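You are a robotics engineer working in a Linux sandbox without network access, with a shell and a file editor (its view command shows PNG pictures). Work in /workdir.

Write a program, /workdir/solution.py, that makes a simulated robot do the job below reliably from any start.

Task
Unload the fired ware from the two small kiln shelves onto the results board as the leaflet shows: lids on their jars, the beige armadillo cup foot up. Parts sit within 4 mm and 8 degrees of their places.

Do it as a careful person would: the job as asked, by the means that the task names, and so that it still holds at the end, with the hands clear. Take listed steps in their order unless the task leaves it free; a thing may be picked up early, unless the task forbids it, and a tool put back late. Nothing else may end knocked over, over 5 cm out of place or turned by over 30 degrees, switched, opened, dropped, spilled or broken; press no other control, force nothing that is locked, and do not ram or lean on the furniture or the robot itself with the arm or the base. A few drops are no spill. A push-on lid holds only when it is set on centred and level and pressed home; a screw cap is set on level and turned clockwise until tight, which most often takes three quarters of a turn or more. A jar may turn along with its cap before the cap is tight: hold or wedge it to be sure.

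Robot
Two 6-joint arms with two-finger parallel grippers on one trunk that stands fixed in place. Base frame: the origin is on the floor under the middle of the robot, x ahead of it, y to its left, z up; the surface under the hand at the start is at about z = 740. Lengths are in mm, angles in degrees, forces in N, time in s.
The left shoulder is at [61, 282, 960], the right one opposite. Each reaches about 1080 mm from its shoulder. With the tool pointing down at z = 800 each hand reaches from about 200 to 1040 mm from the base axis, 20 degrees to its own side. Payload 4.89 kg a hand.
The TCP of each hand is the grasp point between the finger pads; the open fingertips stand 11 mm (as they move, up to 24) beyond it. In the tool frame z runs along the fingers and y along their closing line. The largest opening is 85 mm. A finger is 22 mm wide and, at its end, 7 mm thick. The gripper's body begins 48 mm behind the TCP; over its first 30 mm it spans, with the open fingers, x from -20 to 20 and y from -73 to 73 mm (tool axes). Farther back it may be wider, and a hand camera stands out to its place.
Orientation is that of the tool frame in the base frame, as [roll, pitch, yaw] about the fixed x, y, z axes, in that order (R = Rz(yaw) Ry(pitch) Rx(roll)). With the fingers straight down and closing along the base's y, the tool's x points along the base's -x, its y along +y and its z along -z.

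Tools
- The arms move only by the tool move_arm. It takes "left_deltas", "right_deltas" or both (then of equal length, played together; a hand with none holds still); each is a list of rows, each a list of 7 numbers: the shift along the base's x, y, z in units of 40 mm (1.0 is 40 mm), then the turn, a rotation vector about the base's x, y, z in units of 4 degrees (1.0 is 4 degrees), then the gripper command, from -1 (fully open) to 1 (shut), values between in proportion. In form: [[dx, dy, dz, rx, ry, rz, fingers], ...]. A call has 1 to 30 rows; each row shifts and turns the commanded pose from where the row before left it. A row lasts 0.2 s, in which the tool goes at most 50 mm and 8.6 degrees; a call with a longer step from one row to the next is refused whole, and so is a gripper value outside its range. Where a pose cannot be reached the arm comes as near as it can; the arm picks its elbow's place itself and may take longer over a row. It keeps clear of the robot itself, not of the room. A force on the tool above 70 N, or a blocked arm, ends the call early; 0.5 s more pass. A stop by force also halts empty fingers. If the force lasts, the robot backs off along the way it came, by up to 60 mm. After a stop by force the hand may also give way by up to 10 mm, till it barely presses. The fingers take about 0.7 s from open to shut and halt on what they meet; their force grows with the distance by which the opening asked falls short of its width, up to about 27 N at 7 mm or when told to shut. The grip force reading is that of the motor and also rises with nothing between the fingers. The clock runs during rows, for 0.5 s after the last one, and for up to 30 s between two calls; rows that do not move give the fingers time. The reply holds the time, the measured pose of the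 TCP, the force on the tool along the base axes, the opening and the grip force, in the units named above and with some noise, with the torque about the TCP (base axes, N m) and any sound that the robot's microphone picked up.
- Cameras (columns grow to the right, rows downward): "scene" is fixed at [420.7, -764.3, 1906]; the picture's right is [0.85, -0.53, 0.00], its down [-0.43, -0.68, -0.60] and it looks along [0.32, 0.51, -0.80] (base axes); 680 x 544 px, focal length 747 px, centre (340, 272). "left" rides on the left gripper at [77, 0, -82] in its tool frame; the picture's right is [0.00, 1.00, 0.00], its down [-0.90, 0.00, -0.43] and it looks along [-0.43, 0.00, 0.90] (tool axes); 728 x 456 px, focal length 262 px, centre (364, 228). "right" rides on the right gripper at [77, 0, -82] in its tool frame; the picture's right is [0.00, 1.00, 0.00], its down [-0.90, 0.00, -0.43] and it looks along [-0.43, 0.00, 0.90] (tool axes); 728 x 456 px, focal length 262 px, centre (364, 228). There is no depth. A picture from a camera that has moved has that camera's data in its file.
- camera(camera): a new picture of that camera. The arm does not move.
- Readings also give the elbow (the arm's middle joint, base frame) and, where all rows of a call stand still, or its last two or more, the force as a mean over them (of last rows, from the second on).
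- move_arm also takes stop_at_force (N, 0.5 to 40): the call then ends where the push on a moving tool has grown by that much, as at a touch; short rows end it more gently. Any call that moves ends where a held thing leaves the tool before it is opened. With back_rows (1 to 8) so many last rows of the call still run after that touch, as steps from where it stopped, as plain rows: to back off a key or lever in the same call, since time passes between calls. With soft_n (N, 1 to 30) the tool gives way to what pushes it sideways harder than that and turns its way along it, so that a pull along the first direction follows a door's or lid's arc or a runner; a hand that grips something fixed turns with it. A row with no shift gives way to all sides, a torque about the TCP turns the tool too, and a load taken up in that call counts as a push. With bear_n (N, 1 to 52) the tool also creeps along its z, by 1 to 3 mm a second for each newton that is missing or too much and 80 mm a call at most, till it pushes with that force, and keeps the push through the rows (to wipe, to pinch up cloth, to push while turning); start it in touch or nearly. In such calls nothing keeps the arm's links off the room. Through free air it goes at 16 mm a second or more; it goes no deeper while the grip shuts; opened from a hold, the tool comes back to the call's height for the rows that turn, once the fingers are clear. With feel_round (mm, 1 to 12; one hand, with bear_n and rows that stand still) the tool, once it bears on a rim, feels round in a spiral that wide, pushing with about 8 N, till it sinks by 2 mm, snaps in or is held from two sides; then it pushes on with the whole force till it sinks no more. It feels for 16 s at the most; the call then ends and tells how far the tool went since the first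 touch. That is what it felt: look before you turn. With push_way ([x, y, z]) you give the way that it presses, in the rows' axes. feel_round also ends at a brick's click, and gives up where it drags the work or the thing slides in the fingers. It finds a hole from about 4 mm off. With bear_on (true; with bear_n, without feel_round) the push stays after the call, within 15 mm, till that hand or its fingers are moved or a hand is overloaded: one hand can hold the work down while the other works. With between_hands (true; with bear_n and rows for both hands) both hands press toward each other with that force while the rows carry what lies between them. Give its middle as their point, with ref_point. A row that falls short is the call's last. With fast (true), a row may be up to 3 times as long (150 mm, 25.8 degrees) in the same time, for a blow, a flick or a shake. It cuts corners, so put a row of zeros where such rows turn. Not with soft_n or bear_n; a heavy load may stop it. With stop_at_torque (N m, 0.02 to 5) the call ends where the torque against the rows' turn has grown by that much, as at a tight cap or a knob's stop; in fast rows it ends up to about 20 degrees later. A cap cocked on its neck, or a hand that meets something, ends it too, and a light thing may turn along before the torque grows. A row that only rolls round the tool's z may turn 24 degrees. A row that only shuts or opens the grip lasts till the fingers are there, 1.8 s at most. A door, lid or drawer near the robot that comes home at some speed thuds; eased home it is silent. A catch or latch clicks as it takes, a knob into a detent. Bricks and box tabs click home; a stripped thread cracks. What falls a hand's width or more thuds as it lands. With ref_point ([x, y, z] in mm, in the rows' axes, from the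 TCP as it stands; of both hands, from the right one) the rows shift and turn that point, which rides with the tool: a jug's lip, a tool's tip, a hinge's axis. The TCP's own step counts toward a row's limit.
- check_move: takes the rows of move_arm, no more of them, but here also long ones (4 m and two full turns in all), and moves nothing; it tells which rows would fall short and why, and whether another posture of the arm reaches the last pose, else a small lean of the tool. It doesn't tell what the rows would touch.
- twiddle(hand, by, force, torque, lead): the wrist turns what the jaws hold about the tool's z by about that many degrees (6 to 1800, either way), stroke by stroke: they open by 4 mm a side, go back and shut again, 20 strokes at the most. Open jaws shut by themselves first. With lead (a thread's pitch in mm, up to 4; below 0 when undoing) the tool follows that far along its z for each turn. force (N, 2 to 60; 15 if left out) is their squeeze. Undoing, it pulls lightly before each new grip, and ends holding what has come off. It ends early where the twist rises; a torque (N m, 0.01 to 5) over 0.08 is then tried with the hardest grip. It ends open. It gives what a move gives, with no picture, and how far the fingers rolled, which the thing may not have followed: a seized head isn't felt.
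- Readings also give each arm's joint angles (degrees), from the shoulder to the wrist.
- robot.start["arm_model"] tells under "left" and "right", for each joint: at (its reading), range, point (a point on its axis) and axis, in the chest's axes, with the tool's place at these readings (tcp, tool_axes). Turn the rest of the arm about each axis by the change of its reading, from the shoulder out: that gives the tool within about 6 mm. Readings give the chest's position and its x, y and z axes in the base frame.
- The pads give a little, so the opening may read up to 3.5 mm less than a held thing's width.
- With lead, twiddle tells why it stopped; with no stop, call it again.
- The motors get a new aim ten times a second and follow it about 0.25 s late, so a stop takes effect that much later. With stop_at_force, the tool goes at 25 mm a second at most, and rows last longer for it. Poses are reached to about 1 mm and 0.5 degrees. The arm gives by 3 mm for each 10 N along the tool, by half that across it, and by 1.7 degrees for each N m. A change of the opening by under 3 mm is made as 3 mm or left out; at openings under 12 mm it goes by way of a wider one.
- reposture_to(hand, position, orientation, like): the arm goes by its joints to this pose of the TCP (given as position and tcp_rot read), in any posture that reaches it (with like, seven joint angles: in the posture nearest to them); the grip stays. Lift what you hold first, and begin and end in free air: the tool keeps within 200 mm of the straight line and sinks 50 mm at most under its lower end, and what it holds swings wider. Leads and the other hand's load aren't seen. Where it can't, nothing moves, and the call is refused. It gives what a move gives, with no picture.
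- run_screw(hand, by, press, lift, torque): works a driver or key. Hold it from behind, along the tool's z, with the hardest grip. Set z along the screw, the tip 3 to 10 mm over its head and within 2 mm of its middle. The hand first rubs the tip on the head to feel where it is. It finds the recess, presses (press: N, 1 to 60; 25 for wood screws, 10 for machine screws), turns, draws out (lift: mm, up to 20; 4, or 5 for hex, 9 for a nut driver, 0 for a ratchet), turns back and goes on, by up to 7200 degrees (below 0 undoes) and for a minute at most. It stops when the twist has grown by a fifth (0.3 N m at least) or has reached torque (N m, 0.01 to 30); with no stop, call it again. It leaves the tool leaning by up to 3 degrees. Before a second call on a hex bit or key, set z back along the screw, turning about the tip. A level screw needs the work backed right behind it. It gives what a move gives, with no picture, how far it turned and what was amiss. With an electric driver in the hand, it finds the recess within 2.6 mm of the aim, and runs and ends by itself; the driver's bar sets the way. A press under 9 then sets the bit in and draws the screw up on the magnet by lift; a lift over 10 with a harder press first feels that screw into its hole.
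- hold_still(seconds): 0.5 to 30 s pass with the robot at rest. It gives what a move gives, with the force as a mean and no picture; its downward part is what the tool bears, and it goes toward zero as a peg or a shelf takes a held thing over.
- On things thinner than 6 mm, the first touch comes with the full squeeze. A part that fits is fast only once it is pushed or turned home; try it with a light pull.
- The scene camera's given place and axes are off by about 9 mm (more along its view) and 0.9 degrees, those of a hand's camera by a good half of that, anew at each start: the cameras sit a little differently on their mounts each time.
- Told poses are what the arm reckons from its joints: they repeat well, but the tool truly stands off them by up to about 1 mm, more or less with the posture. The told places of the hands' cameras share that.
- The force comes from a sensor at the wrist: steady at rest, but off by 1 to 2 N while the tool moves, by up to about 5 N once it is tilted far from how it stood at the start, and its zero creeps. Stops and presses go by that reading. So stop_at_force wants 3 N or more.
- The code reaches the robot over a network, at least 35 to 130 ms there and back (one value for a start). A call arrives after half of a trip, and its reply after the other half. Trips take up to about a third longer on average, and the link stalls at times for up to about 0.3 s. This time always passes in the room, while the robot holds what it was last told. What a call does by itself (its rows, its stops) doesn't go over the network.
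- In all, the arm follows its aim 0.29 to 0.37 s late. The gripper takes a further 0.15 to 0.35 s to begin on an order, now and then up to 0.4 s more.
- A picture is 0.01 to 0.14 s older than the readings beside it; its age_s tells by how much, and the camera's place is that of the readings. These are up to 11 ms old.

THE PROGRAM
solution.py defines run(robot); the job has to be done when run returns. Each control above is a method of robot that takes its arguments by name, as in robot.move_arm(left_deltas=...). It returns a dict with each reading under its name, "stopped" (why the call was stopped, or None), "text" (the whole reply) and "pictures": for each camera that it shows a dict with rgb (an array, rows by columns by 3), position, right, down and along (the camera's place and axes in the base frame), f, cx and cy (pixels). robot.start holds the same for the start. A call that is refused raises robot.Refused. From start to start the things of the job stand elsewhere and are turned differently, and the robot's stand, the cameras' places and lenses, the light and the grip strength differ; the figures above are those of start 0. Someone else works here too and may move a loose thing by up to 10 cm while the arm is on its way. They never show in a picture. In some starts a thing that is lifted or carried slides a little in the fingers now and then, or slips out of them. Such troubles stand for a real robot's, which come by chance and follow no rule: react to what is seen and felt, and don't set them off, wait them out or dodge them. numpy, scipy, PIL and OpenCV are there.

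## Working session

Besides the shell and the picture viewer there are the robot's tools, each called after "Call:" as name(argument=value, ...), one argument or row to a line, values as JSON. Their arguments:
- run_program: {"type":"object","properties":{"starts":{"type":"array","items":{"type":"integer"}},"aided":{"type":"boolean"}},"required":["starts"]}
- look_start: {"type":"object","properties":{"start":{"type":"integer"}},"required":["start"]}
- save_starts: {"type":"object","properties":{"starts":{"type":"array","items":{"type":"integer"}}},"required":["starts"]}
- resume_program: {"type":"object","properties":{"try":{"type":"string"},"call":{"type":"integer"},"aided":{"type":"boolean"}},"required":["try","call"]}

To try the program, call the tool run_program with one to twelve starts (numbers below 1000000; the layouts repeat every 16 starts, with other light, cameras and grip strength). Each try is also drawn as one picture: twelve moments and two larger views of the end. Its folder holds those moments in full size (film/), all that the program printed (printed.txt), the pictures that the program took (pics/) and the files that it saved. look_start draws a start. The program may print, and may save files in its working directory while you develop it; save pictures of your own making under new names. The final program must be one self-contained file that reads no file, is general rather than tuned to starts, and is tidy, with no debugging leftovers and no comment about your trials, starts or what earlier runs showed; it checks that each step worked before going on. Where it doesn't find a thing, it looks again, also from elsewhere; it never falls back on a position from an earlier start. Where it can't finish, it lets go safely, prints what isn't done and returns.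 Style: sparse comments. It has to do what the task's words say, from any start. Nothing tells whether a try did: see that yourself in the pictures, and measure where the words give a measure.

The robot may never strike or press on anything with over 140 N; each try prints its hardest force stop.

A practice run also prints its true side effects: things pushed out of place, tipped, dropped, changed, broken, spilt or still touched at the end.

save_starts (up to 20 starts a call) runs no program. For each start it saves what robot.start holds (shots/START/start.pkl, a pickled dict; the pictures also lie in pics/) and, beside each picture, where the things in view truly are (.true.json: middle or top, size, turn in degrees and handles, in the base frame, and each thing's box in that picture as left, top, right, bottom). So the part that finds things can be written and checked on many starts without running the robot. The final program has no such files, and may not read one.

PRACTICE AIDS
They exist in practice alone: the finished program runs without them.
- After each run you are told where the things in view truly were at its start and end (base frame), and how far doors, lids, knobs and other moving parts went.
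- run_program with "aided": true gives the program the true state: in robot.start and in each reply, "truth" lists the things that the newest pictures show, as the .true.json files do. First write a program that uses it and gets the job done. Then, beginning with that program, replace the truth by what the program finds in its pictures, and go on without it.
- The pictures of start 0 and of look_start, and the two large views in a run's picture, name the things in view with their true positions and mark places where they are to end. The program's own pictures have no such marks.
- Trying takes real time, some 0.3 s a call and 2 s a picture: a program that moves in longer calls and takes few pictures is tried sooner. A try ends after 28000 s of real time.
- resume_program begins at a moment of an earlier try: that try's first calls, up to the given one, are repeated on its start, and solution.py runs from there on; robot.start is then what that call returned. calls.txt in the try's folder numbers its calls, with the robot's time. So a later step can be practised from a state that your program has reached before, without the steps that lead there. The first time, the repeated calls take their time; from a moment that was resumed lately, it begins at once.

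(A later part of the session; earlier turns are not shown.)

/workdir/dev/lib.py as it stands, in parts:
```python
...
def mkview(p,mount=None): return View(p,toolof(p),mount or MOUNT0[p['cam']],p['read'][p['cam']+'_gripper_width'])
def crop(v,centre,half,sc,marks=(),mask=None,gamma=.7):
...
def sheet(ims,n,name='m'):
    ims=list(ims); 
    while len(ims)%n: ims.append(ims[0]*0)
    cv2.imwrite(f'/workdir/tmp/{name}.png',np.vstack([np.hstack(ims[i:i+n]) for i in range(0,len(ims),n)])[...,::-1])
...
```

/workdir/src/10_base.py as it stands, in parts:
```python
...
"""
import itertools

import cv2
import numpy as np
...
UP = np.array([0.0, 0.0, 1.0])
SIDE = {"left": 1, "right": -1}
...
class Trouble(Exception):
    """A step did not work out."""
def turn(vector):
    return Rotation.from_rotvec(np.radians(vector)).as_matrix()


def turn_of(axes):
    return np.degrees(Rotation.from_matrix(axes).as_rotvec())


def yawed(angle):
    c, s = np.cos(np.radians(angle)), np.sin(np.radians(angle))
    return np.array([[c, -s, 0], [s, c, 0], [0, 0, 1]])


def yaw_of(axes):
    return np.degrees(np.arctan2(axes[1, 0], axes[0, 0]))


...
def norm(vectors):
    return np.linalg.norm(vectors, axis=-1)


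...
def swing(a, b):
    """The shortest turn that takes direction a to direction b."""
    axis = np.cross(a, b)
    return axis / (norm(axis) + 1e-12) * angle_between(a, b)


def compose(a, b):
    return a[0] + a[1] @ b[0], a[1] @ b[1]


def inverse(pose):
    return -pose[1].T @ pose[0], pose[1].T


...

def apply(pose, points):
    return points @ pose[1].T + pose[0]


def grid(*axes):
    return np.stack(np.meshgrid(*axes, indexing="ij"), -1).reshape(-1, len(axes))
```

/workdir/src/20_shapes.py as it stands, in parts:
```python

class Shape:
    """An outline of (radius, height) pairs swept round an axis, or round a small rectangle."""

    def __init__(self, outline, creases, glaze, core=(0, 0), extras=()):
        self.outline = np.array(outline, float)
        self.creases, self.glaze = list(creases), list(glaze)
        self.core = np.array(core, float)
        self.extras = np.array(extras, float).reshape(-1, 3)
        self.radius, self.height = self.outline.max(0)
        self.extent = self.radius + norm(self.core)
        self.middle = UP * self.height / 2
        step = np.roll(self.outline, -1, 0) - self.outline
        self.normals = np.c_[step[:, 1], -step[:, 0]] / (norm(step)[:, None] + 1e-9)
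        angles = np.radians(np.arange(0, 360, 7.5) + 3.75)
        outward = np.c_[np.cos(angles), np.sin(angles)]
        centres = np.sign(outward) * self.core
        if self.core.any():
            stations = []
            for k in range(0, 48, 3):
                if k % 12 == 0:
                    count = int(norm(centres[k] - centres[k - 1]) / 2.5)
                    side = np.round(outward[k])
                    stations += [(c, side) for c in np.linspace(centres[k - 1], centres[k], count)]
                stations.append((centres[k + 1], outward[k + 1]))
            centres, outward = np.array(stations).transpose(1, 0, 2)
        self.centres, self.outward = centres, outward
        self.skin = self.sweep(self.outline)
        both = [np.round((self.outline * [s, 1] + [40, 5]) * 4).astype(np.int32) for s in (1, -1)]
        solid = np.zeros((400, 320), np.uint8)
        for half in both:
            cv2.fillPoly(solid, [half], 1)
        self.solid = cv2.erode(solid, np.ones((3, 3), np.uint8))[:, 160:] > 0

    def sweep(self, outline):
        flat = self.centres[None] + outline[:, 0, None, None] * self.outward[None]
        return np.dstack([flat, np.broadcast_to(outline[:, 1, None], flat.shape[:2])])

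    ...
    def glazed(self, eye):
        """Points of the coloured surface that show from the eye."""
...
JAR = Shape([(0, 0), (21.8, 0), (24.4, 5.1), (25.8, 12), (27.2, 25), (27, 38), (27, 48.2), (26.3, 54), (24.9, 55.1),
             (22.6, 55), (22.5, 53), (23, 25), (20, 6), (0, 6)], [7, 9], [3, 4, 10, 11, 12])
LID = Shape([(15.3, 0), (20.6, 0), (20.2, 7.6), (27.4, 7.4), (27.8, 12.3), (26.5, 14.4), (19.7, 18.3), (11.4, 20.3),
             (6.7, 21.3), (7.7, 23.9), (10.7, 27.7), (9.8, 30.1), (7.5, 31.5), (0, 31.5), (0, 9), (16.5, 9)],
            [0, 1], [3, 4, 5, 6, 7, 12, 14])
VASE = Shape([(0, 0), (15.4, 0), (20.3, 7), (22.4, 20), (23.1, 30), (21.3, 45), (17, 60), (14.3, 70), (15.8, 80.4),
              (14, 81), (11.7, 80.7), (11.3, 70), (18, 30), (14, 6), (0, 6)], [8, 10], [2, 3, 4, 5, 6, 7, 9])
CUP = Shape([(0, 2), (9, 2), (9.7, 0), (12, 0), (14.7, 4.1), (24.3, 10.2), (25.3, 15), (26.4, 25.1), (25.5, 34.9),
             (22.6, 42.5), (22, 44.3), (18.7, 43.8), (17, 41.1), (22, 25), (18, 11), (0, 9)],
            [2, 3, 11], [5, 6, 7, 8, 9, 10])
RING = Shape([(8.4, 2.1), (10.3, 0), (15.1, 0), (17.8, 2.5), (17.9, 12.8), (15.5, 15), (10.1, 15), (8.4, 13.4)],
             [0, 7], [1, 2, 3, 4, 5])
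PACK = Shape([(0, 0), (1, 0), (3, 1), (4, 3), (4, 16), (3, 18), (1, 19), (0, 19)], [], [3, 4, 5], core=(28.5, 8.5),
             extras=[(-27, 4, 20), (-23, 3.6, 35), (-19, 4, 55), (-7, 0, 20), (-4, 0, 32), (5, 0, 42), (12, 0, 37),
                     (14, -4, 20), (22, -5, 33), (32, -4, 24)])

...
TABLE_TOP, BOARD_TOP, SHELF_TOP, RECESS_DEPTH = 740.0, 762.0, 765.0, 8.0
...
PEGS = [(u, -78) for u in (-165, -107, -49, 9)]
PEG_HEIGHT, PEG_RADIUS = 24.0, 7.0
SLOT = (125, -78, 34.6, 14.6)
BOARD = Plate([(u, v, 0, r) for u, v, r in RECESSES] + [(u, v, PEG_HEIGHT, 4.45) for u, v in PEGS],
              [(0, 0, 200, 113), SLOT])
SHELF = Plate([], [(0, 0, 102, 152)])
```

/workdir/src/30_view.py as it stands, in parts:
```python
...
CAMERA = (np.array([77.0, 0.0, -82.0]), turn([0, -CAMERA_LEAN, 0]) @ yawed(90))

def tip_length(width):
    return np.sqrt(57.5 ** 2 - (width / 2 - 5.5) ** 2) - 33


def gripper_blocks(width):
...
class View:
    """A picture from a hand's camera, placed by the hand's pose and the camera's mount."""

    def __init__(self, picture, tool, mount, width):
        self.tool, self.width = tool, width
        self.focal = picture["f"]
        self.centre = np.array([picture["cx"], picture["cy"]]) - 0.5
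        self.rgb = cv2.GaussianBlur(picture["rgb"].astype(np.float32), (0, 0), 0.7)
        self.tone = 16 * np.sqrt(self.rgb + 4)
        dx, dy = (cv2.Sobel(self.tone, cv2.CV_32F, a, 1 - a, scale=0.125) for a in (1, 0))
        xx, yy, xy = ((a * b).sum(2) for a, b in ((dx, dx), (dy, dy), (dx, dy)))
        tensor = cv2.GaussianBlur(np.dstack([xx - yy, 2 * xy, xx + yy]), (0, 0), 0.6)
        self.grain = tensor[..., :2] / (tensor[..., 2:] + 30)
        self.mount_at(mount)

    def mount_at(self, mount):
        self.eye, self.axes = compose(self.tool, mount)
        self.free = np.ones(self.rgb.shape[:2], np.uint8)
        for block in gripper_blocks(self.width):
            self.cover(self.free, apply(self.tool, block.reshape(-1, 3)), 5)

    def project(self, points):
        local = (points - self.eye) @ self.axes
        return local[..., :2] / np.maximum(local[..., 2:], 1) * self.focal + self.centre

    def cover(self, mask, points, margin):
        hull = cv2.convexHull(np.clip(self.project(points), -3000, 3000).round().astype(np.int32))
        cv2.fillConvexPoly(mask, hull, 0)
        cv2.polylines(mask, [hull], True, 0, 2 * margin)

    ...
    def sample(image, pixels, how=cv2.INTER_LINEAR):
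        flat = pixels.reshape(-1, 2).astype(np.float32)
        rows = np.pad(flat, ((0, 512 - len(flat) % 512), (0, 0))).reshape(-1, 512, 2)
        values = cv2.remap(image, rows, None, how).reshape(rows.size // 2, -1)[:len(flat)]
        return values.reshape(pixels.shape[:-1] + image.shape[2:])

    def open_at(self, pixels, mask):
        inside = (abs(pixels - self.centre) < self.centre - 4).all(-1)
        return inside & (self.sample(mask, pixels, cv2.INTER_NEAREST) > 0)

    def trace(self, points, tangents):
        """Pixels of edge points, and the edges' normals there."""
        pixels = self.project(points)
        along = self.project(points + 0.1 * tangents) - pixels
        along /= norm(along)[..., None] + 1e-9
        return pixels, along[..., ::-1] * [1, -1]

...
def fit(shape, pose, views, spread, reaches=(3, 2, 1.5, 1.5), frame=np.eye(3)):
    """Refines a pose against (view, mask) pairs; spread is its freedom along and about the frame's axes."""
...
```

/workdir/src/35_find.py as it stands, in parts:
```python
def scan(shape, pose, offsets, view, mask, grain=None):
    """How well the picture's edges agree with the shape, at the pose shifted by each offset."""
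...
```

```bash
cd /workdir; python3 - <<'E'
s=open('src/10_base.py').read()
s=s.replace('''def compose(a, b):
    return a[0] + a[1] @ b[0], a[1] @ b[1]
''','''def compose(a, b):
    return a[0] + (a[1] @ b[0][..., None])[..., 0], a[1] @ b[1]
''')
s=s.replace('''def apply(pose, points):
    return points @ pose[1].T + pose[0]
''','''def apply(pose, points):
    return points @ np.swapaxes(pose[1], -1, -2) + (pose[0] if pose[0].ndim == 1 else pose[0][:, None])


def stacked(poses):
    return tuple(np.array(column) for column in zip(*poses))


def one_of(poses, index):
    return poses[0][index], poses[1][index]


def attitude(heading, lean):
    """Tool axes that point down and lean toward the heading, with the camera on the upper side."""
    return yawed(heading) @ turn([0, -lean, 0]) @ np.diag([1.0, -1.0, -1.0])
''')
s=s.replace("import itertools\n\n","from collections import namedtuple\n\n")
open('src/10_base.py','w').write(s)

s=open('src/20_shapes.py').read()
s=s.replace("def __init__(self, outline, creases, glaze, core=(0, 0), extras=()):","def __init__(self, outline, creases, glaze, grips, core=(0, 0), extras=()):")
s=s.replace("        self.creases, self.glaze = list(creases), list(glaze)\n","        self.creases, self.glaze, self.grips = creases, glaze, grips\n")
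s=s.replace("        self.skin = self.sweep(self.outline)\n","""        self.skin = self.sweep(self.outline)
        dense = [np.linspace(a, a + b, int(norm(b) / 2) + 2)[:-1] for a, b in zip(self.outline, step)]
        self.cloud = np.vstack([self.sweep(np.vstack(dense)).reshape(-1, 3), self.extras])
        self.hull = np.vstack([self.skin[:, ::2].reshape(-1, 3), self.extras])
""")
s=s.replace("\n\nclass Shape:","""

# The pads meet a shape at this height and width, go up to `depth` past it and stay between `low` and `high`.
Grip = namedtuple("Grip", "height width depth low high")


class Shape:""",1)
s=s.replace("[7, 9], [3, 4, 10, 11, 12])","[7, 9], [3, 4, 10, 11, 12],\n            [Grip(38, 54.2, 10, 11, 52)])")
s=s.replace("[0, 1], [3, 4, 5, 6, 7, 12, 14])","[0, 1], [3, 4, 5, 6, 7, 12, 14], [Grip(27.7, 21, 5, 23, 0)])")
s=s.replace("[8, 10], [2, 3, 4, 5, 6, 7, 9])","[8, 10], [2, 3, 4, 5, 6, 7, 9],\n             [Grip(70, 32.7, 7.5, 11, 0)])")
s=s.replace("[2, 3, 11], [5, 6, 7, 8, 9, 10])","[2, 3, 11], [5, 6, 7, 8, 9, 10], [Grip(25, 57.6, 10, 11, 33.5)],\n            extras=[yawed(a) @ [29, 0, z] for a in range(0, 360, 6) for z in (18, 25, 32)])")
s=s.replace("[0, 7], [1, 2, 3, 4, 5])","[0, 7], [1, 2, 3, 4, 5], [Grip(8.5, 35.6, 6, 3, 12)])")
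s=s.replace("[], [3, 4, 5], core=(28.5, 8.5),\n","[], [3, 4, 5],\n             [Grip(15, 25, 6, 10.5, 0)], core=(28.5, 8.5),\n")
s+='''
# In the leaflet's order: name, shape, tint (see View.tint) and place on the board (across, along, height).
WARE = [
    ("blue jar", JAR, (-0.11, -0.38, -1.5), (-80, 72, -RECESS_DEPTH)),
    ("black jar", JAR, (0.06, 0.12, -1.95), (0, 72, -RECESS_DEPTH)),
    ("amber jar", JAR, (0.23, 0.72, -1.5), (80, 72, -RECESS_DEPTH)),
    ("blue lid", LID, (-0.17, -0.46, -0.9), "blue jar"),
    ("black lid", LID, (0.06, 0.12, -1.25), "black jar"),
    ("amber lid", LID, (0.19, 0.71, -0.7), "amber jar"),
    ("white vase", VASE, (0.07, 0.17, -0.25), (-160, 72, -RECESS_DEPTH)),
    ("teal vase", VASE, (-0.27, -0.17, -0.6), (160, 72, -RECESS_DEPTH)),
    ("green cup", CUP, (-0.16, 0.13, -0.7), (-120, -6, -RECESS_DEPTH)),
    ("rust cup", CUP, (0.28, 0.44, -1.0), (-40, -6, -RECESS_DEPTH)),
    ("red cup", CUP, (0.31, 0.28, -0.8), (40, -6, -RECESS_DEPTH)),
    ("beige cup", CUP, (0.06, 0.24, -0.35), (120, -6, CUP.height - RECESS_DEPTH)),
    ("cream ring", RING, (0.04, 0.13, 0.0), (*PEGS[0], 0)),
    ("yellow ring", RING, (0.13, 0.57, -0.35), (*PEGS[1], 0)),
    ("orange ring", RING, (0.37, 0.64, -0.75), (*PEGS[2], 0)),
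    ("dark ring", RING, (0.27, 0.37, -1.35), (*PEGS[3], 0)),
    ("cone pack", PACK, (0.18, 0.36, -0.65), (*SLOT[:2], -RECESS_DEPTH)),
]
FOOT_UP = ["beige cup"]
LID_SEAT = 47.5
'''
open('src/20_shapes.py','w').write(s)

s=open('src/30_view.py').read()
s=s.replace("def __init__(self, picture, tool, mount, width):\n        self.tool, self.width = tool, width","def __init__(self, picture, tool, mount, width, white=np.full(3, 200.0)):\n        self.tool, self.width, self.white = tool, width, white")
s=s.replace("        self.mount_at(mount)\n","        self.soft = cv2.GaussianBlur(self.grain, (0, 0), 1.0)\n        self.mount_at(mount)\n")
s=s.replace('''    def trace(self, points, tangents):''','''    def colours(self, points, mask):
        pixels = self.project(points)
        return self.sample(self.rgb, pixels)[self.open_at(pixels, mask)]

    def tint(self, points, mask):
        """Red against green, yellow against blue, and brightness, as logarithms of the share of white."""
        colours = self.colours(points, mask)
        return np.median(np.log(colours / self.white + 0.04) @ TINT_AXES.T, 0) if len(colours) > 4 else None

    def trace(self, points, tangents):''')
s=s.replace("\n\n\ndef tip_length","\nTINT_AXES = np.array([[1, -1, 0], [1, 1, -2], [1, 1, 1]]) / [[2 ** 0.5], [6 ** 0.5], [3]]\nBOARD_COLOUR = np.array([0.74, 0.57, 0.39])\n\n\ndef tip_length",1)
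open('src/30_view.py','w').write(s)
E
cat > src/40_arm.py <<'E'


STILL = [0.0] * 6


def posture(hand, tool):
    """For tool poses: the arm's stretch, the wrist's roll and bend, and the middles of the wrist's housings."""
    position, axes = tool
    base = np.array([60, 420 * SIDE[hand], 960])
    wrist = position - 242 * axes[..., 2]
    out = wrist - base
    heading = np.arctan2(out[..., 1], out[..., 0]) + SIDE[hand] * np.arcsin(133.3 / np.maximum(norm(out[..., :2]), 134))
    across = np.stack([-np.sin(heading), np.cos(heading), 0 * heading], -1)
    link = np.cross(axes[..., 2], across)
    bend = norm(link)
    link /= bend[..., None] + 1e-9
    knuckle = wrist - 100 * link
    forearm = knuckle + SIDE[hand] * 133.3 * across
    roll = np.degrees(np.arctan2(-(axes[..., 1] * link).sum(-1), -(axes[..., 0] * link).sum(-1)))
    return norm(forearm - base), roll, bend, np.stack([wrist, knuckle, forearm], -2)


def between(hand, start, end, shares):
    """Poses on the straight way between two, rolling the way round that keeps the wrist inside its range."""
    lean = swing(start[1][:, 2], end[1][:, 2])
    twist = yaw_of((turn(lean) @ start[1]).T @ end[1])

    def along(part):
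        axes = turn(np.outer(part, lean)) @ start[1] @ turn(np.outer(part, UP * twist))
        return start[0] + np.outer(part, end[0] - start[0]), axes

    rolls = posture(hand, along(np.linspace(0, 1, 24)))[1]
    twist += 360 * round((np.unwrap(rolls, period=360)[-1] - rolls[-1]) / 360)
    return along(shares), np.hypot(norm(lean), twist)


class Arm:
    """One arm with its gripper and camera. Both arms share the newest readings."""

    def __init__(self, robot, hand, readings):
        self.robot, self.hand, self.readings = robot, hand, readings
        self.side = SIDE[hand]
        self.mount, self.white = CAMERA, np.full(3, 200.0)
        self.opening = 85.0
        self.rest = np.array([620.0, 400 * self.side, 1020]), attitude(25 * self.side, 20)

    def read(self, name):
        return np.array(self.readings[f"{self.hand}_{name}"], float)

    @property
    def tool(self):
        return self.read("position"), Rotation.from_euler("xyz", self.read("tcp_rot"), degrees=True).as_matrix()

    @property
    def width(self):
        return float(self.read("gripper_width"))

    def look(self):
        picture = self.robot.camera(camera=self.hand)["pictures"][self.hand]
        return View(picture, self.tool, self.mount, self.width, self.white)

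    def play(self, rows, **options):
        """Plays rows of shifts and turns; tells why they were stopped, if they were."""
        fingers = float(np.clip(1 - self.opening / 42.5, -1, 1))
        for k in range(0, len(rows), 30):
            deltas = [[float(value) for value in row] + [fingers] for row in rows[k:k + 30]]
            self.readings.update(self.robot.move_arm(**{self.hand + "_deltas": deltas}, **options))
            if self.readings["stopped"]:
                return self.readings["stopped"]
        return None

    def rows_through(self, poses, step):
        rows = []
        for start, end in zip([self.tool] + poses, poses):
            angle = between(self.hand, start, end, [1.0])[1]
            count = int(np.ceil(max(norm(end[0] - start[0]) / step, angle / 8.2, 1e-3)))
            if count == 1 and end is not poses[-1] and norm(end[0] - start[0]) + angle < 1:
                shares = np.array([0, 1.0])
            else:
                shares = np.r_[0, np.arange(count) + 0.5, count] / count
            positions, axes = between(self.hand, start, end, shares)[0]
            turns = turn_of(axes[1:] @ axes[:-1].transpose(0, 2, 1))
            rows += np.c_[np.diff(positions, axis=0) / 40, turns / 4].tolist() + [STILL]
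        return rows

    def go(self, *poses, step=45):
        stopped = self.play(self.rows_through(list(poses), step))
        position, axes = self.tool
        if stopped or norm(position - poses[-1][0]) > 4 or norm(turn_of(axes @ poses[-1][1].T)) > 3:
            raise Trouble(f"the {self.hand} hand did not arrive ({stopped or 'it fell short'})")

    def feel(self, pose, force):
        """Goes slowly to the pose; tells whether it met something on the way."""
        return bool(self.play(self.rows_through([pose], 5)[:-1], stop_at_force=force))

    def set_fingers(self, opening):
        self.opening = opening
        self.play([STILL] * 3)
E
cat > src/50_scene.py <<'E'


class Part:
    def __init__(self, name, shape, tint, place):
        self.name, self.shape, self.tint, self.place = name, shape, np.array(tint), place
        self.pose = None
        self.arm = self.grip = None

    @property
    def middle(self):
        return apply(self.pose, self.shape.middle)

    def match(self, pose, view, mask):
        """How well the picture shows this part at the pose, by its edges and its colour."""
        shape = self.shape
        score = scan(shape, pose, np.zeros((1, 3)), view, mask)[0]
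        tint = view.tint(apply(pose, shape.glazed(apply(inverse(pose), view.eye))), mask)
        if tint is None:
            return score - 0.15
        miss, depth = tint - self.tint, norm(self.tint[:2])
        hue = self.tint[:2] / depth
        spread = np.array([0.06 + 0.2 * depth, 0.035, 0.5 if shape is JAR else 0.25])
        strangeness = norm(np.array([miss[:2] @ hue, miss[0] * hue[1] - miss[1] * hue[0], miss[2]]) / spread)
        return score - 0.02 * min(strangeness, 1.5) - 0.08 * np.clip(strangeness - 1.5, 0, 5)


class Relief:
    """The heights of everything on the table, grown by several margins."""

    CORNER, CELL, SIZE = np.array([300.0, -900.0]), 2.0, (500, 900)
    MARGINS = (2, 4, 6, 10, 14)

    def __init__(self, plates, clouds):
        ground = np.full(self.SIZE, TABLE_TOP, np.float32)
        for half, pose, top in plates:
            corners = apply(pose, np.array([(-1, -1, 0), (1, -1, 0), (1, 1, 0), (-1, 1, 0)]) * np.r_[half, 0])
            cv2.fillConvexPoly(ground, np.array(self.cells(corners))[::-1].T.astype(np.int32), top)
        ware = np.zeros(self.SIZE, np.float32)
        for cloud in clouds:
            np.maximum.at(ware, self.cells(cloud), cloud[:, 2])
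        self.layers = []
        for margin in self.MARGINS:
            disc = cv2.getStructuringElement(cv2.MORPH_ELLIPSE, (margin + 1,) * 2)
            self.layers.append(np.maximum(cv2.dilate(ground, disc) + 2, cv2.dilate(ware, disc) + margin))

    @classmethod
    def cells(cls, points):
        index = np.clip((points[..., :2] - cls.CORNER) / cls.CELL + 0.5, 0, np.array(cls.SIZE) - 1).astype(int)
        return index[..., 0], index[..., 1]

    def lifts(self, clouds):
        """For each margin, how far each cloud of points has to rise to keep it."""
        cells = self.cells(clouds)
        return np.array([(layer[cells] - clouds[..., 2]).max(-1) for layer in self.layers])


class Scene:
    """What is known about the board, the shelves and the ware."""

    def __init__(self):
        self.board, self.shelves = None, []
        self.parts = {entry[0]: Part(*entry) for entry in WARE}

    def standing(self):
        return [part for part in self.parts.values() if part.pose is not None and part.arm is None]

    def relief(self, without=None):
        plates = [(BOARD.half, self.board, BOARD_TOP)] + [(SHELF.half + 3, pose, SHELF_TOP) for pose in self.shelves]
        peg = np.array([yawed(a) @ [r, 0, PEG_HEIGHT] for a in range(0, 360, 20) for r in (0, 3.5, PEG_RADIUS)])
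        clouds = [apply(self.board, peg + [u, v, 0]) for u, v in PEGS]
        return Relief(plates, clouds + [apply(part.pose, part.shape.cloud) for part in self.standing()
                                        if part is not without])

    def ground(self, points):
        heights = np.full(len(points), TABLE_TOP)
        for plate, pose, top in [(BOARD, self.board, BOARD_TOP)] + [(SHELF, pose, SHELF_TOP) for pose in self.shelves]:
            heights[(abs(apply(inverse(pose), points)[:, :2]) < plate.half + 2).all(1)] = top
        return heights

    def goal(self, part):
        if isinstance(part.place, str):
            return self.parts[part.place].pose[0] + UP * LID_SEAT, self.board[1]
        return compose(self.board, (np.array(part.place, float), turn([180 * (part.name in FOOT_UP), 0, 0])))

    def mask(self, view, part=None, at=None):
        """The pixels in which no other known part stands in front of this one, or of the point."""
        mask = view.free.copy()
        depth = np.inf if at is None else norm(at - view.eye)
        for other in self.parts.values():
            if other is not part and other.pose is not None and norm(other.middle - view.eye) < depth:
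                if (other.middle - view.eye) @ view.axes[:, 2] > 45:
                    view.cover(mask, apply(other.pose, other.shape.hull), 3)
        return mask

    def hunt(self, part_list, spots, view):
        """Looks for these lost parts among the spots on the ground, and places those that it finds."""
        spots = np.c_[spots[:, :2], self.ground(spots)]
        mask = self.mask(view)
        spots = spots[view.open_at(view.project(spots + UP * 15), view.free)]
        blocks = np.unique(spots[:, :2] // 60, axis=0, return_inverse=True)[1].ravel()
        found = []
        for shape in {part.shape for part in part_list}:
            rests = [yawed(a) for a in range(0, 180, 10)] if shape is PACK else [np.eye(3)]
            peaks = []
            for block in range(blocks.max(initial=-1) + 1):
                here = spots[blocks == block]
                centre = here.mean(0)
                for axes in rests:
                    scores = scan(shape, (centre, axes), here - centre, view, mask, view.soft)
                    peaks.append((scores.max(), here[scores.argmax()], axes))
            peaks.sort(key=lambda peak: -peak[0])
            for _, position, axes in peaks[:12]:
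                pose = fit(shape, (position, axes), [(view, mask)], standing_spread(shape))
                found += [(part.match(pose, view, mask), part, pose) for part in part_list if part.shape is shape]
        for score, part, pose in sorted(found, key=lambda entry: -entry[0]):
            middle = apply(pose, part.shape.middle)
            free = all(norm(middle - other.middle) > part.shape.radius + other.shape.radius - 8
                       for other in self.standing())
            DEBUG and score > .3 and print("   ", part.name, "%.2f" % score, pose[0], free, part.pose is None)
            if score > FOUND and part.pose is None and free:
                part.pose = cones_first(pose, view, mask) if part.shape is PACK else pose


FOUND = 0.45
DEBUG = True


def standing_spread(shape):
    return [4, 4, 0.05, 0.05, 0.05, 6 if shape is PACK else 0.05]


def cones_first(pose, view, mask):
    """Of the pack's two ways round, the one in which its pale cones show where they should."""
    return pose
E
cat > tmp/t8.py <<'E'
exec(open('/workdir/dev/lib.py').read())
C=pickle.load(open('tmp/cal006.pkl','rb')); TR=pickle.load(open('tmp/parts006.pkl','rb'));S=pickle.load(open('tmp/shelf006.pkl','rb'))
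DEBUG=len(sys.argv)>1
for st in ([int(a) for a in sys.argv[1:]] or range(1,13)):
  P=pickle.load(open(f'runs/006_start{st}/pics.pkl','rb'))
  sc=Scene(); sc.board=C[st][0]; sc.shelves=[S[st,h] for h in SIDE]; t0=time.time()
  for k in (5,6):
   for i0 in (0,7):
    h=P[i0]['cam']; s=SIDE[h]
    v=mkview(P[i0],C[st][1][h]); W=np.median(v.colours(apply(C[st][0],grid(np.arange(-190,190,10),np.arange(-100,100,10),[0])),v.free),0)/BOARD_COLOUR
    v=mkview(P[i0+k],C[st][1][h]); v.white=W
    lost=[p for p in sc.parts.values() if p.pose is None]
    if lost: sc.hunt(lost,apply(S[st,h],grid(np.arange(-105,106,3),np.arange(-155,156,3),[0])),v)
   print(st,'%.1f'%(time.time()-t0),[(p.name,None if p.pose is None else norm(p.pose[0]-TR[st,p.name][0]).round(1)) for p in sc.parts.values() if p.pose is None or norm(p.pose[0]-TR[st,p.name][0])>2])
E
python3 tmp/t8.py; python3 tmp/t8.py 3
```

```text
1 3.0 [('amber jar', np.float64(874.4)), ('amber lid', None), ('white vase', np.float64(773.4)), ('red cup', np.float64(6.0))]
1 3.4 [('amber jar', np.float64(874.4)), ('amber lid', np.float64(197.2)), ('white vase', np.float64(773.4)), ('red cup', np.float64(6.0))]
2 3.0 [('white vase', np.float64(819.6)), ('teal vase', np.float64(2.1))]
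2 3.1 [('white vase', np.float64(819.6)), ('teal vase', np.float64(2.1))]
3 2.8 [('blue jar', np.float64(728.2)), ('blue lid', None), ('white vase', np.float64(813.1)), ('teal vase', np.float64(2.6)), ('green cup', np.float64(3.9)), ('cream ring', np.float64(2.5))]
3 3.2 [('blue jar', np.float64(728.2)), ('blue lid', None), ('white vase', np.float64(813.1)), ('teal vase', np.float64(2.6)), ('green cup', np.float64(3.9)), ('cream ring', np.float64(2.5))]
4 3.4 [('amber lid', np.float64(2.6)), ('white vase', None)]
4 4.0 [('amber lid', np.float64(2.6))]
5 3.1 [('amber jar', np.float64(2.5)), ('white vase', np.float64(810.6)), ('teal vase', np.float64(2.5)), ('red cup', None)]
5 3.6 [('amber jar', np.float64(2.5)), ('white vase', np.float64(810.6)), ('teal vase', np.float64(2.5)), ('red cup', None)]
6 3.1 [('white vase', np.float64(847.5)), ('teal vase', np.float64(2.2))]
6 3.2 [('white vase', np.float64(847.5)), ('teal vase', np.float64(2.2))]
7 3.4 []
7 3.5 []
8 3.3 [('white vase', np.float64(828.4))]
8 3.4 [('white vase', np.float64(828.4))]
9 3.2 [('white vase', np.float64(797.9)), ('teal vase', np.float64(2.4)), ('beige cup', np.float64(4.2))]
9 3.3 [('white vase', np.float64(797.9)), ('teal vase', np.float64(2.4)), ('beige cup', np.float64(4.2))]
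10 4.4 [('white vase', np.float64(818.7)), ('cone pack', None)]
10 6.5 [('white vase', np.float64(818.7)), ('cone pack', None)]
11 3.2 [('black jar', np.float64(3.5)), ('amber jar', np.float64(952.0)), ('amber lid', None), ('white vase', np.float64(789.5))]
11 3.7 [('black jar', np.float64(3.5)), ('amber jar', np.float64(952.0)), ('amber lid', None), ('white vase', np.float64(789.5))]
12 3.4 [('amber jar', np.float64(904.5)), ('amber lid', None), ('red cup', None)]
12 4.4 [('amber jar', np.float64(904.5)), ('amber lid', None), ('red cup', None)]
    green cup 0.89 [ 701.96 -304.46  765.  ] True True
    orange ring 0.85 [ 748.88 -367.77  765.  ] True True
    beige cup 0.83 [ 791.64 -300.96  765.  ] True True
    beige cup 0.83 [ 791.65 -300.94  765.  ] False False
    cone pack 0.81 [ 651.48 -371.18  765.  ] True True
    teal vase 0.74 [ 845.39 -364.15  765.  ] True True
    black jar 0.74 [ 891.22 -297.37  765.  ] True True
    cream ring 0.73 [ 704.51 -435.93  765.  ] True True
    blue jar 0.73 [ 796.28 -422.19  765.  ] True True
    blue lid 0.71 [ 796.04 -430.94  765.  ] False True
    cone pack 0.66 [ 654.18 -370.6   765.  ] True False
    dark ring 0.65 [ 748.88 -367.77  765.  ] False True
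    amber jar 0.65 [ 895.75 -427.71  765.  ] True True
    beige cup 0.63 [ 701.96 -304.46  765.  ] False False
    yellow ring 0.63 [ 704.51 -435.93  765.  ] False True
    white vase 0.62 [ 757.45 -370.68  765.  ] True True
    green cup 0.62 [ 702.61 -301.09  765.  ] False False
    rust cup 0.62 [ 791.64 -300.96  765.  ] False True
    rust cup 0.62 [ 791.65 -300.94  765.  ] False True
    blue jar 0.61 [ 793.15 -419.27  765.  ] False False
    teal vase 0.55 [ 840.06 -363.53  765.  ] False False
    amber jar 0.55 [ 891.22 -297.37  765.  ] False False
    red cup 0.55 [ 791.64 -300.96  765.  ] False True
    red cup 0.54 [ 701.96 -304.46  765.  ] False True
    red cup 0.54 [ 791.65 -300.94  765.  ] False True
    rust cup 0.54 [ 701.96 -304.46  765.  ] False True
    black jar 0.54 [ 887.9  -302.31  765.  ] False False
    blue jar 0.52 [ 891.22 -297.37  765.  ] False False
    orange ring 0.51 [ 704.51 -435.93  765.  ] False False
    white vase 0.50 [ 791.19 -310.43  765.  ] False False
    beige cup 0.50 [ 753.06 -365.09  765.  ] False False
    teal vase 0.49 [ 757.45 -370.68  765.  ] False False
    cone pack 0.47 [ 652.01 -370.93  765.  ] True False
    cone pack 0.46 [ 657.28 -371.17  765.  ] True False
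    green cup 0.43 [ 753.06 -365.09  765.  ] False False
    cone pack 0.43 [ 658.83 -371.9   765.  ] True False
    yellow ring 0.43 [ 748.88 -367.77  765.  ] False True
    amber jar 0.42 [ 901.82 -426.6   765.  ] False False
    cream ring 0.42 [ 748.88 -367.77  765.  ] False False
    rust cup 0.42 [ 891.72 -295.43  765.  ] False True
    green cup 0.41 [ 791.64 -300.96  765.  ] False False
    green cup 0.41 [ 791.65 -300.94  765.  ] False False
    amber jar 0.41 [ 789.42 -311.46  765.  ] False False
    amber jar 0.41 [ 887.9  -302.31  765.  ] False False
    cone pack 0.41 [ 659.68 -372.45  765.  ] True False
    cone pack 0.40 [ 660.36 -370.09  765.  ] True False
    amber jar 0.40 [ 796.28 -422.19  765.  ] False False
    black lid 0.40 [ 793.22 -304.89  765.  ] False True
    beige cup 0.39 [ 716.1 -422.3  765. ] False False
    white vase 0.39 [ 722.28 -421.76  765.  ] True False
    cone pack 0.38 [ 659.57 -371.71  765.  ] True False
    dark ring 0.38 [ 704.51 -435.93  765.  ] False True
    black jar 0.37 [ 796.28 -422.19  765.  ] False False
    red cup 0.37 [ 753.06 -365.09  765.  ] False True
    amber lid 0.36 [ 796.04 -430.94  765.  ] False True
    amber lid 0.36 [ 793.22 -304.89  765.  ] False True
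    beige cup 0.36 [ 702.61 -301.09  765.  ] False False
    white vase 0.36 [ 718.62 -419.33  765.  ] True False
    black lid 0.35 [ 893.54 -296.85  765.  ] False True
    red cup 0.35 [ 852.89 -363.99  765.  ] False True
    black jar 0.35 [ 789.42 -311.46  765.  ] False False
    blue jar 0.34 [ 887.9  -302.31  765.  ] False False
    beige cup 0.34 [ 799.68 -424.48  765.  ] False False
    white vase 0.34 [ 718.96 -422.67  765.  ] True False
    beige cup 0.33 [ 891.72 -295.43  765.  ] False False
    white vase 0.33 [ 845.39 -364.15  765.  ] False False
    beige cup 0.33 [ 897.19 -428.45  765.  ] False False
    rust cup 0.32 [ 897.19 -428.45  765.  ] False True
    rust cup 0.31 [ 753.06 -365.09  765.  ] False True
    amber lid 0.31 [ 919.13 -436.3   765.  ] False True
    red cup 0.31 [ 891.72 -295.43  765.  ] False True
    black lid 0.31 [ 796.04 -430.94  765.  ] False True
    red cup 0.89 [693.14 311.25 765.  ] True True
    yellow ring 0.86 [740.56 373.42 765.  ] True True
    rust cup 0.83 [789.33 436.45 765.  ] True True
    dark ring 0.82 [837.94 368.5  765.  ] True True
    dark ring 0.78 [840.58 368.21 765.  ] False False
    rust cup 0.75 [693.14 311.25 765.  ] False False
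    amber lid 0.63 [699.09 440.7  765.  ] True True
    black lid 0.62 [787.64 306.7  765.  ] True True
    red cup 0.53 [789.33 436.45 765.  ] False False
    amber lid 0.48 [787.64 306.7  765.  ] False False
    yellow ring 0.47 [693.86 447.37 765.  ] False False
    red cup 0.46 [790.57 310.97 765.  ] False False
    dark ring 0.44 [740.56 373.42 765.  ] False False
    rust cup 0.43 [790.57 310.97 765.  ] False False
    dark ring 0.43 [693.05 311.76 765.  ] False False
    blue lid 0.41 [787.64 306.7  765.  ] False True
    yellow ring 0.41 [837.94 368.5  765.  ] False False
    black lid 0.39 [684.71 302.46 765.  ] False False
    black lid 0.38 [684.72 302.04 765.  ] False False
    red cup 0.38 [832.94 369.22 765.  ] False False
    dark ring 0.37 [789.99 300.85 765.  ] False False
    dark ring 0.36 [789.44 300.05 765.  ] False False
    rust cup 0.36 [711.98 437.38 765.  ] False False
    dark ring 0.35 [780.65 442.13 765.  ] False False
    yellow ring 0.35 [840.58 368.21 765.  ] False False
    rust cup 0.32 [832.94 369.22 765.  ] False False
    red cup 0.31 [746.02 370.72 765.  ] False False
3 2.9 [('blue jar', np.float64(728.2)), ('blue lid', None), ('white vase', np.float64(813.1)), ('teal vase', np.float64(2.6)), ('green cup', np.float64(3.9)), ('cream ring', np.float64(2.5))]
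    blue lid 0.35 [888.28 436.87 765.  ] True True
3 3.3 [('blue jar', np.float64(728.2)), ('blue lid', None), ('white vase', np.float64(813.1)), ('teal vase', np.float64(2.6)), ('green cup', np.float64(3.9)), ('cream ring', np.float64(2.5))]
```

```bash
cd /workdir; cat > tmp/t9.py <<'E'
exec(open('/workdir/dev/lib.py').read())
P=pickle.load(open('runs/005_start0/pics.pkl','rb'))
pose=(np.array([755.5,-426.3,765]),yawed(-84.7)); ims=[]
for p in P[40:48]:
    v=mkview(p); d=norm(v.eye-pose[0]); half=int(55*262/d)
    im=crop(v,pose[0]+UP*22,half,200/half,[(apply(pose,PACK.extras),(255,0,0))]); ims.append(cv2.resize(im,(400,400)))
sheet(ims,4)
E
python3 tmp/t9.py
```

```text
(no output)
```

View /workdir/tmp/m.png

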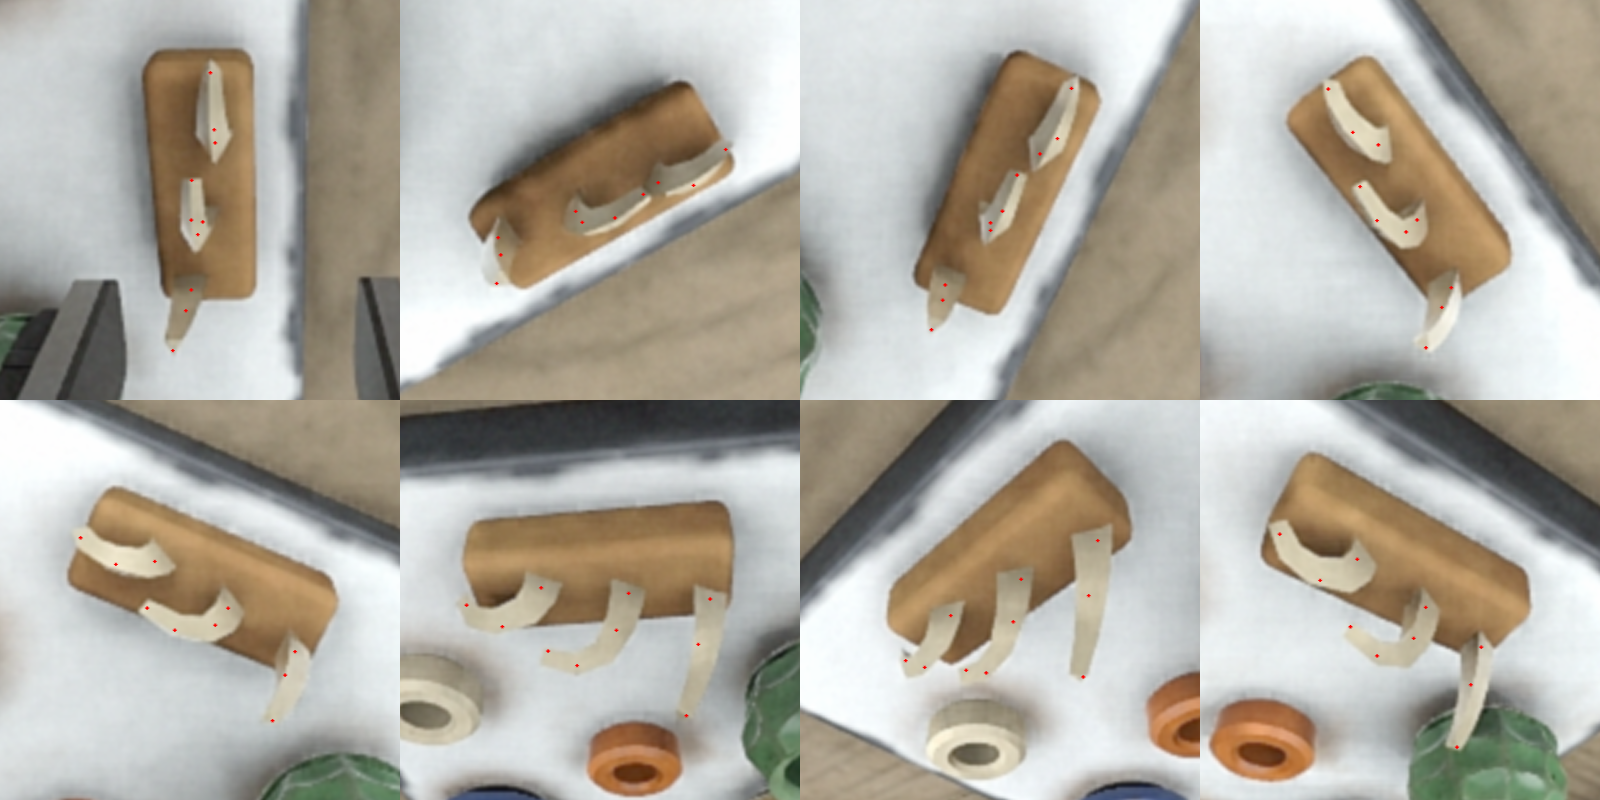

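```bash
cd /workdir; ls src dev tmp | head -60; wc -l src/*.py; tail -32 src/20_shapes.py | head -12
```

```text
dev:
ba.py
lib.py
mini.py
refine.py
util.py

src:
10_base.py
20_shapes.py
30_view.py
35_find.py
40_arm.py
50_scene.py

tmp:
a.py
ba_cam.pkl
ba_tcp.pkl
cal006.pkl
l.png
leaf1.png
leaf10.png
leaf7.png
leaf8.png
m.png
m2.png
p10.png
p11.png
p12.png
p13.png
p9.png
parts006.pkl
sc0.png
sc1.png
sc2.png
sc3.png
shelf006.pkl
t1.py
t2.py
t3.py
t4.py
t5.py
t6.py
t7.py
t8.py
t9.py
v.py
   86 src/10_base.py
  169 src/20_shapes.py
  147 src/30_view.py
   49 src/35_find.py
   98 src/40_arm.py
  134 src/50_scene.py
  683 total
TABLE_TOP, BOARD_TOP, SHELF_TOP, RECESS_DEPTH = 740.0, 762.0, 765.0, 8.0
RECESSES = [(-160, 72, 21.9), (-80, 72, 27.1), (0, 72, 27.1), (80, 72, 27.1), (160, 72, 21.9),
            (-120, -6, 22.95), (-40, -6, 22.95), (40, -6, 22.95), (120, -6, 29.3)]
PEGS = [(u, -78) for u in (-165, -107, -49, 9)]
PEG_HEIGHT, PEG_RADIUS = 24.0, 7.0
SLOT = (125, -78, 34.6, 14.6)
BOARD = Plate([(u, v, 0, r) for u, v, r in RECESSES] + [(u, v, PEG_HEIGHT, 4.45) for u, v in PEGS],
              [(0, 0, 200, 113), SLOT])
SHELF = Plate([], [(0, 0, 102, 152)])

# In the leaflet's order: name, shape, tint (see View.tint) and place on the board (across, along, height).
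WARE = [
```

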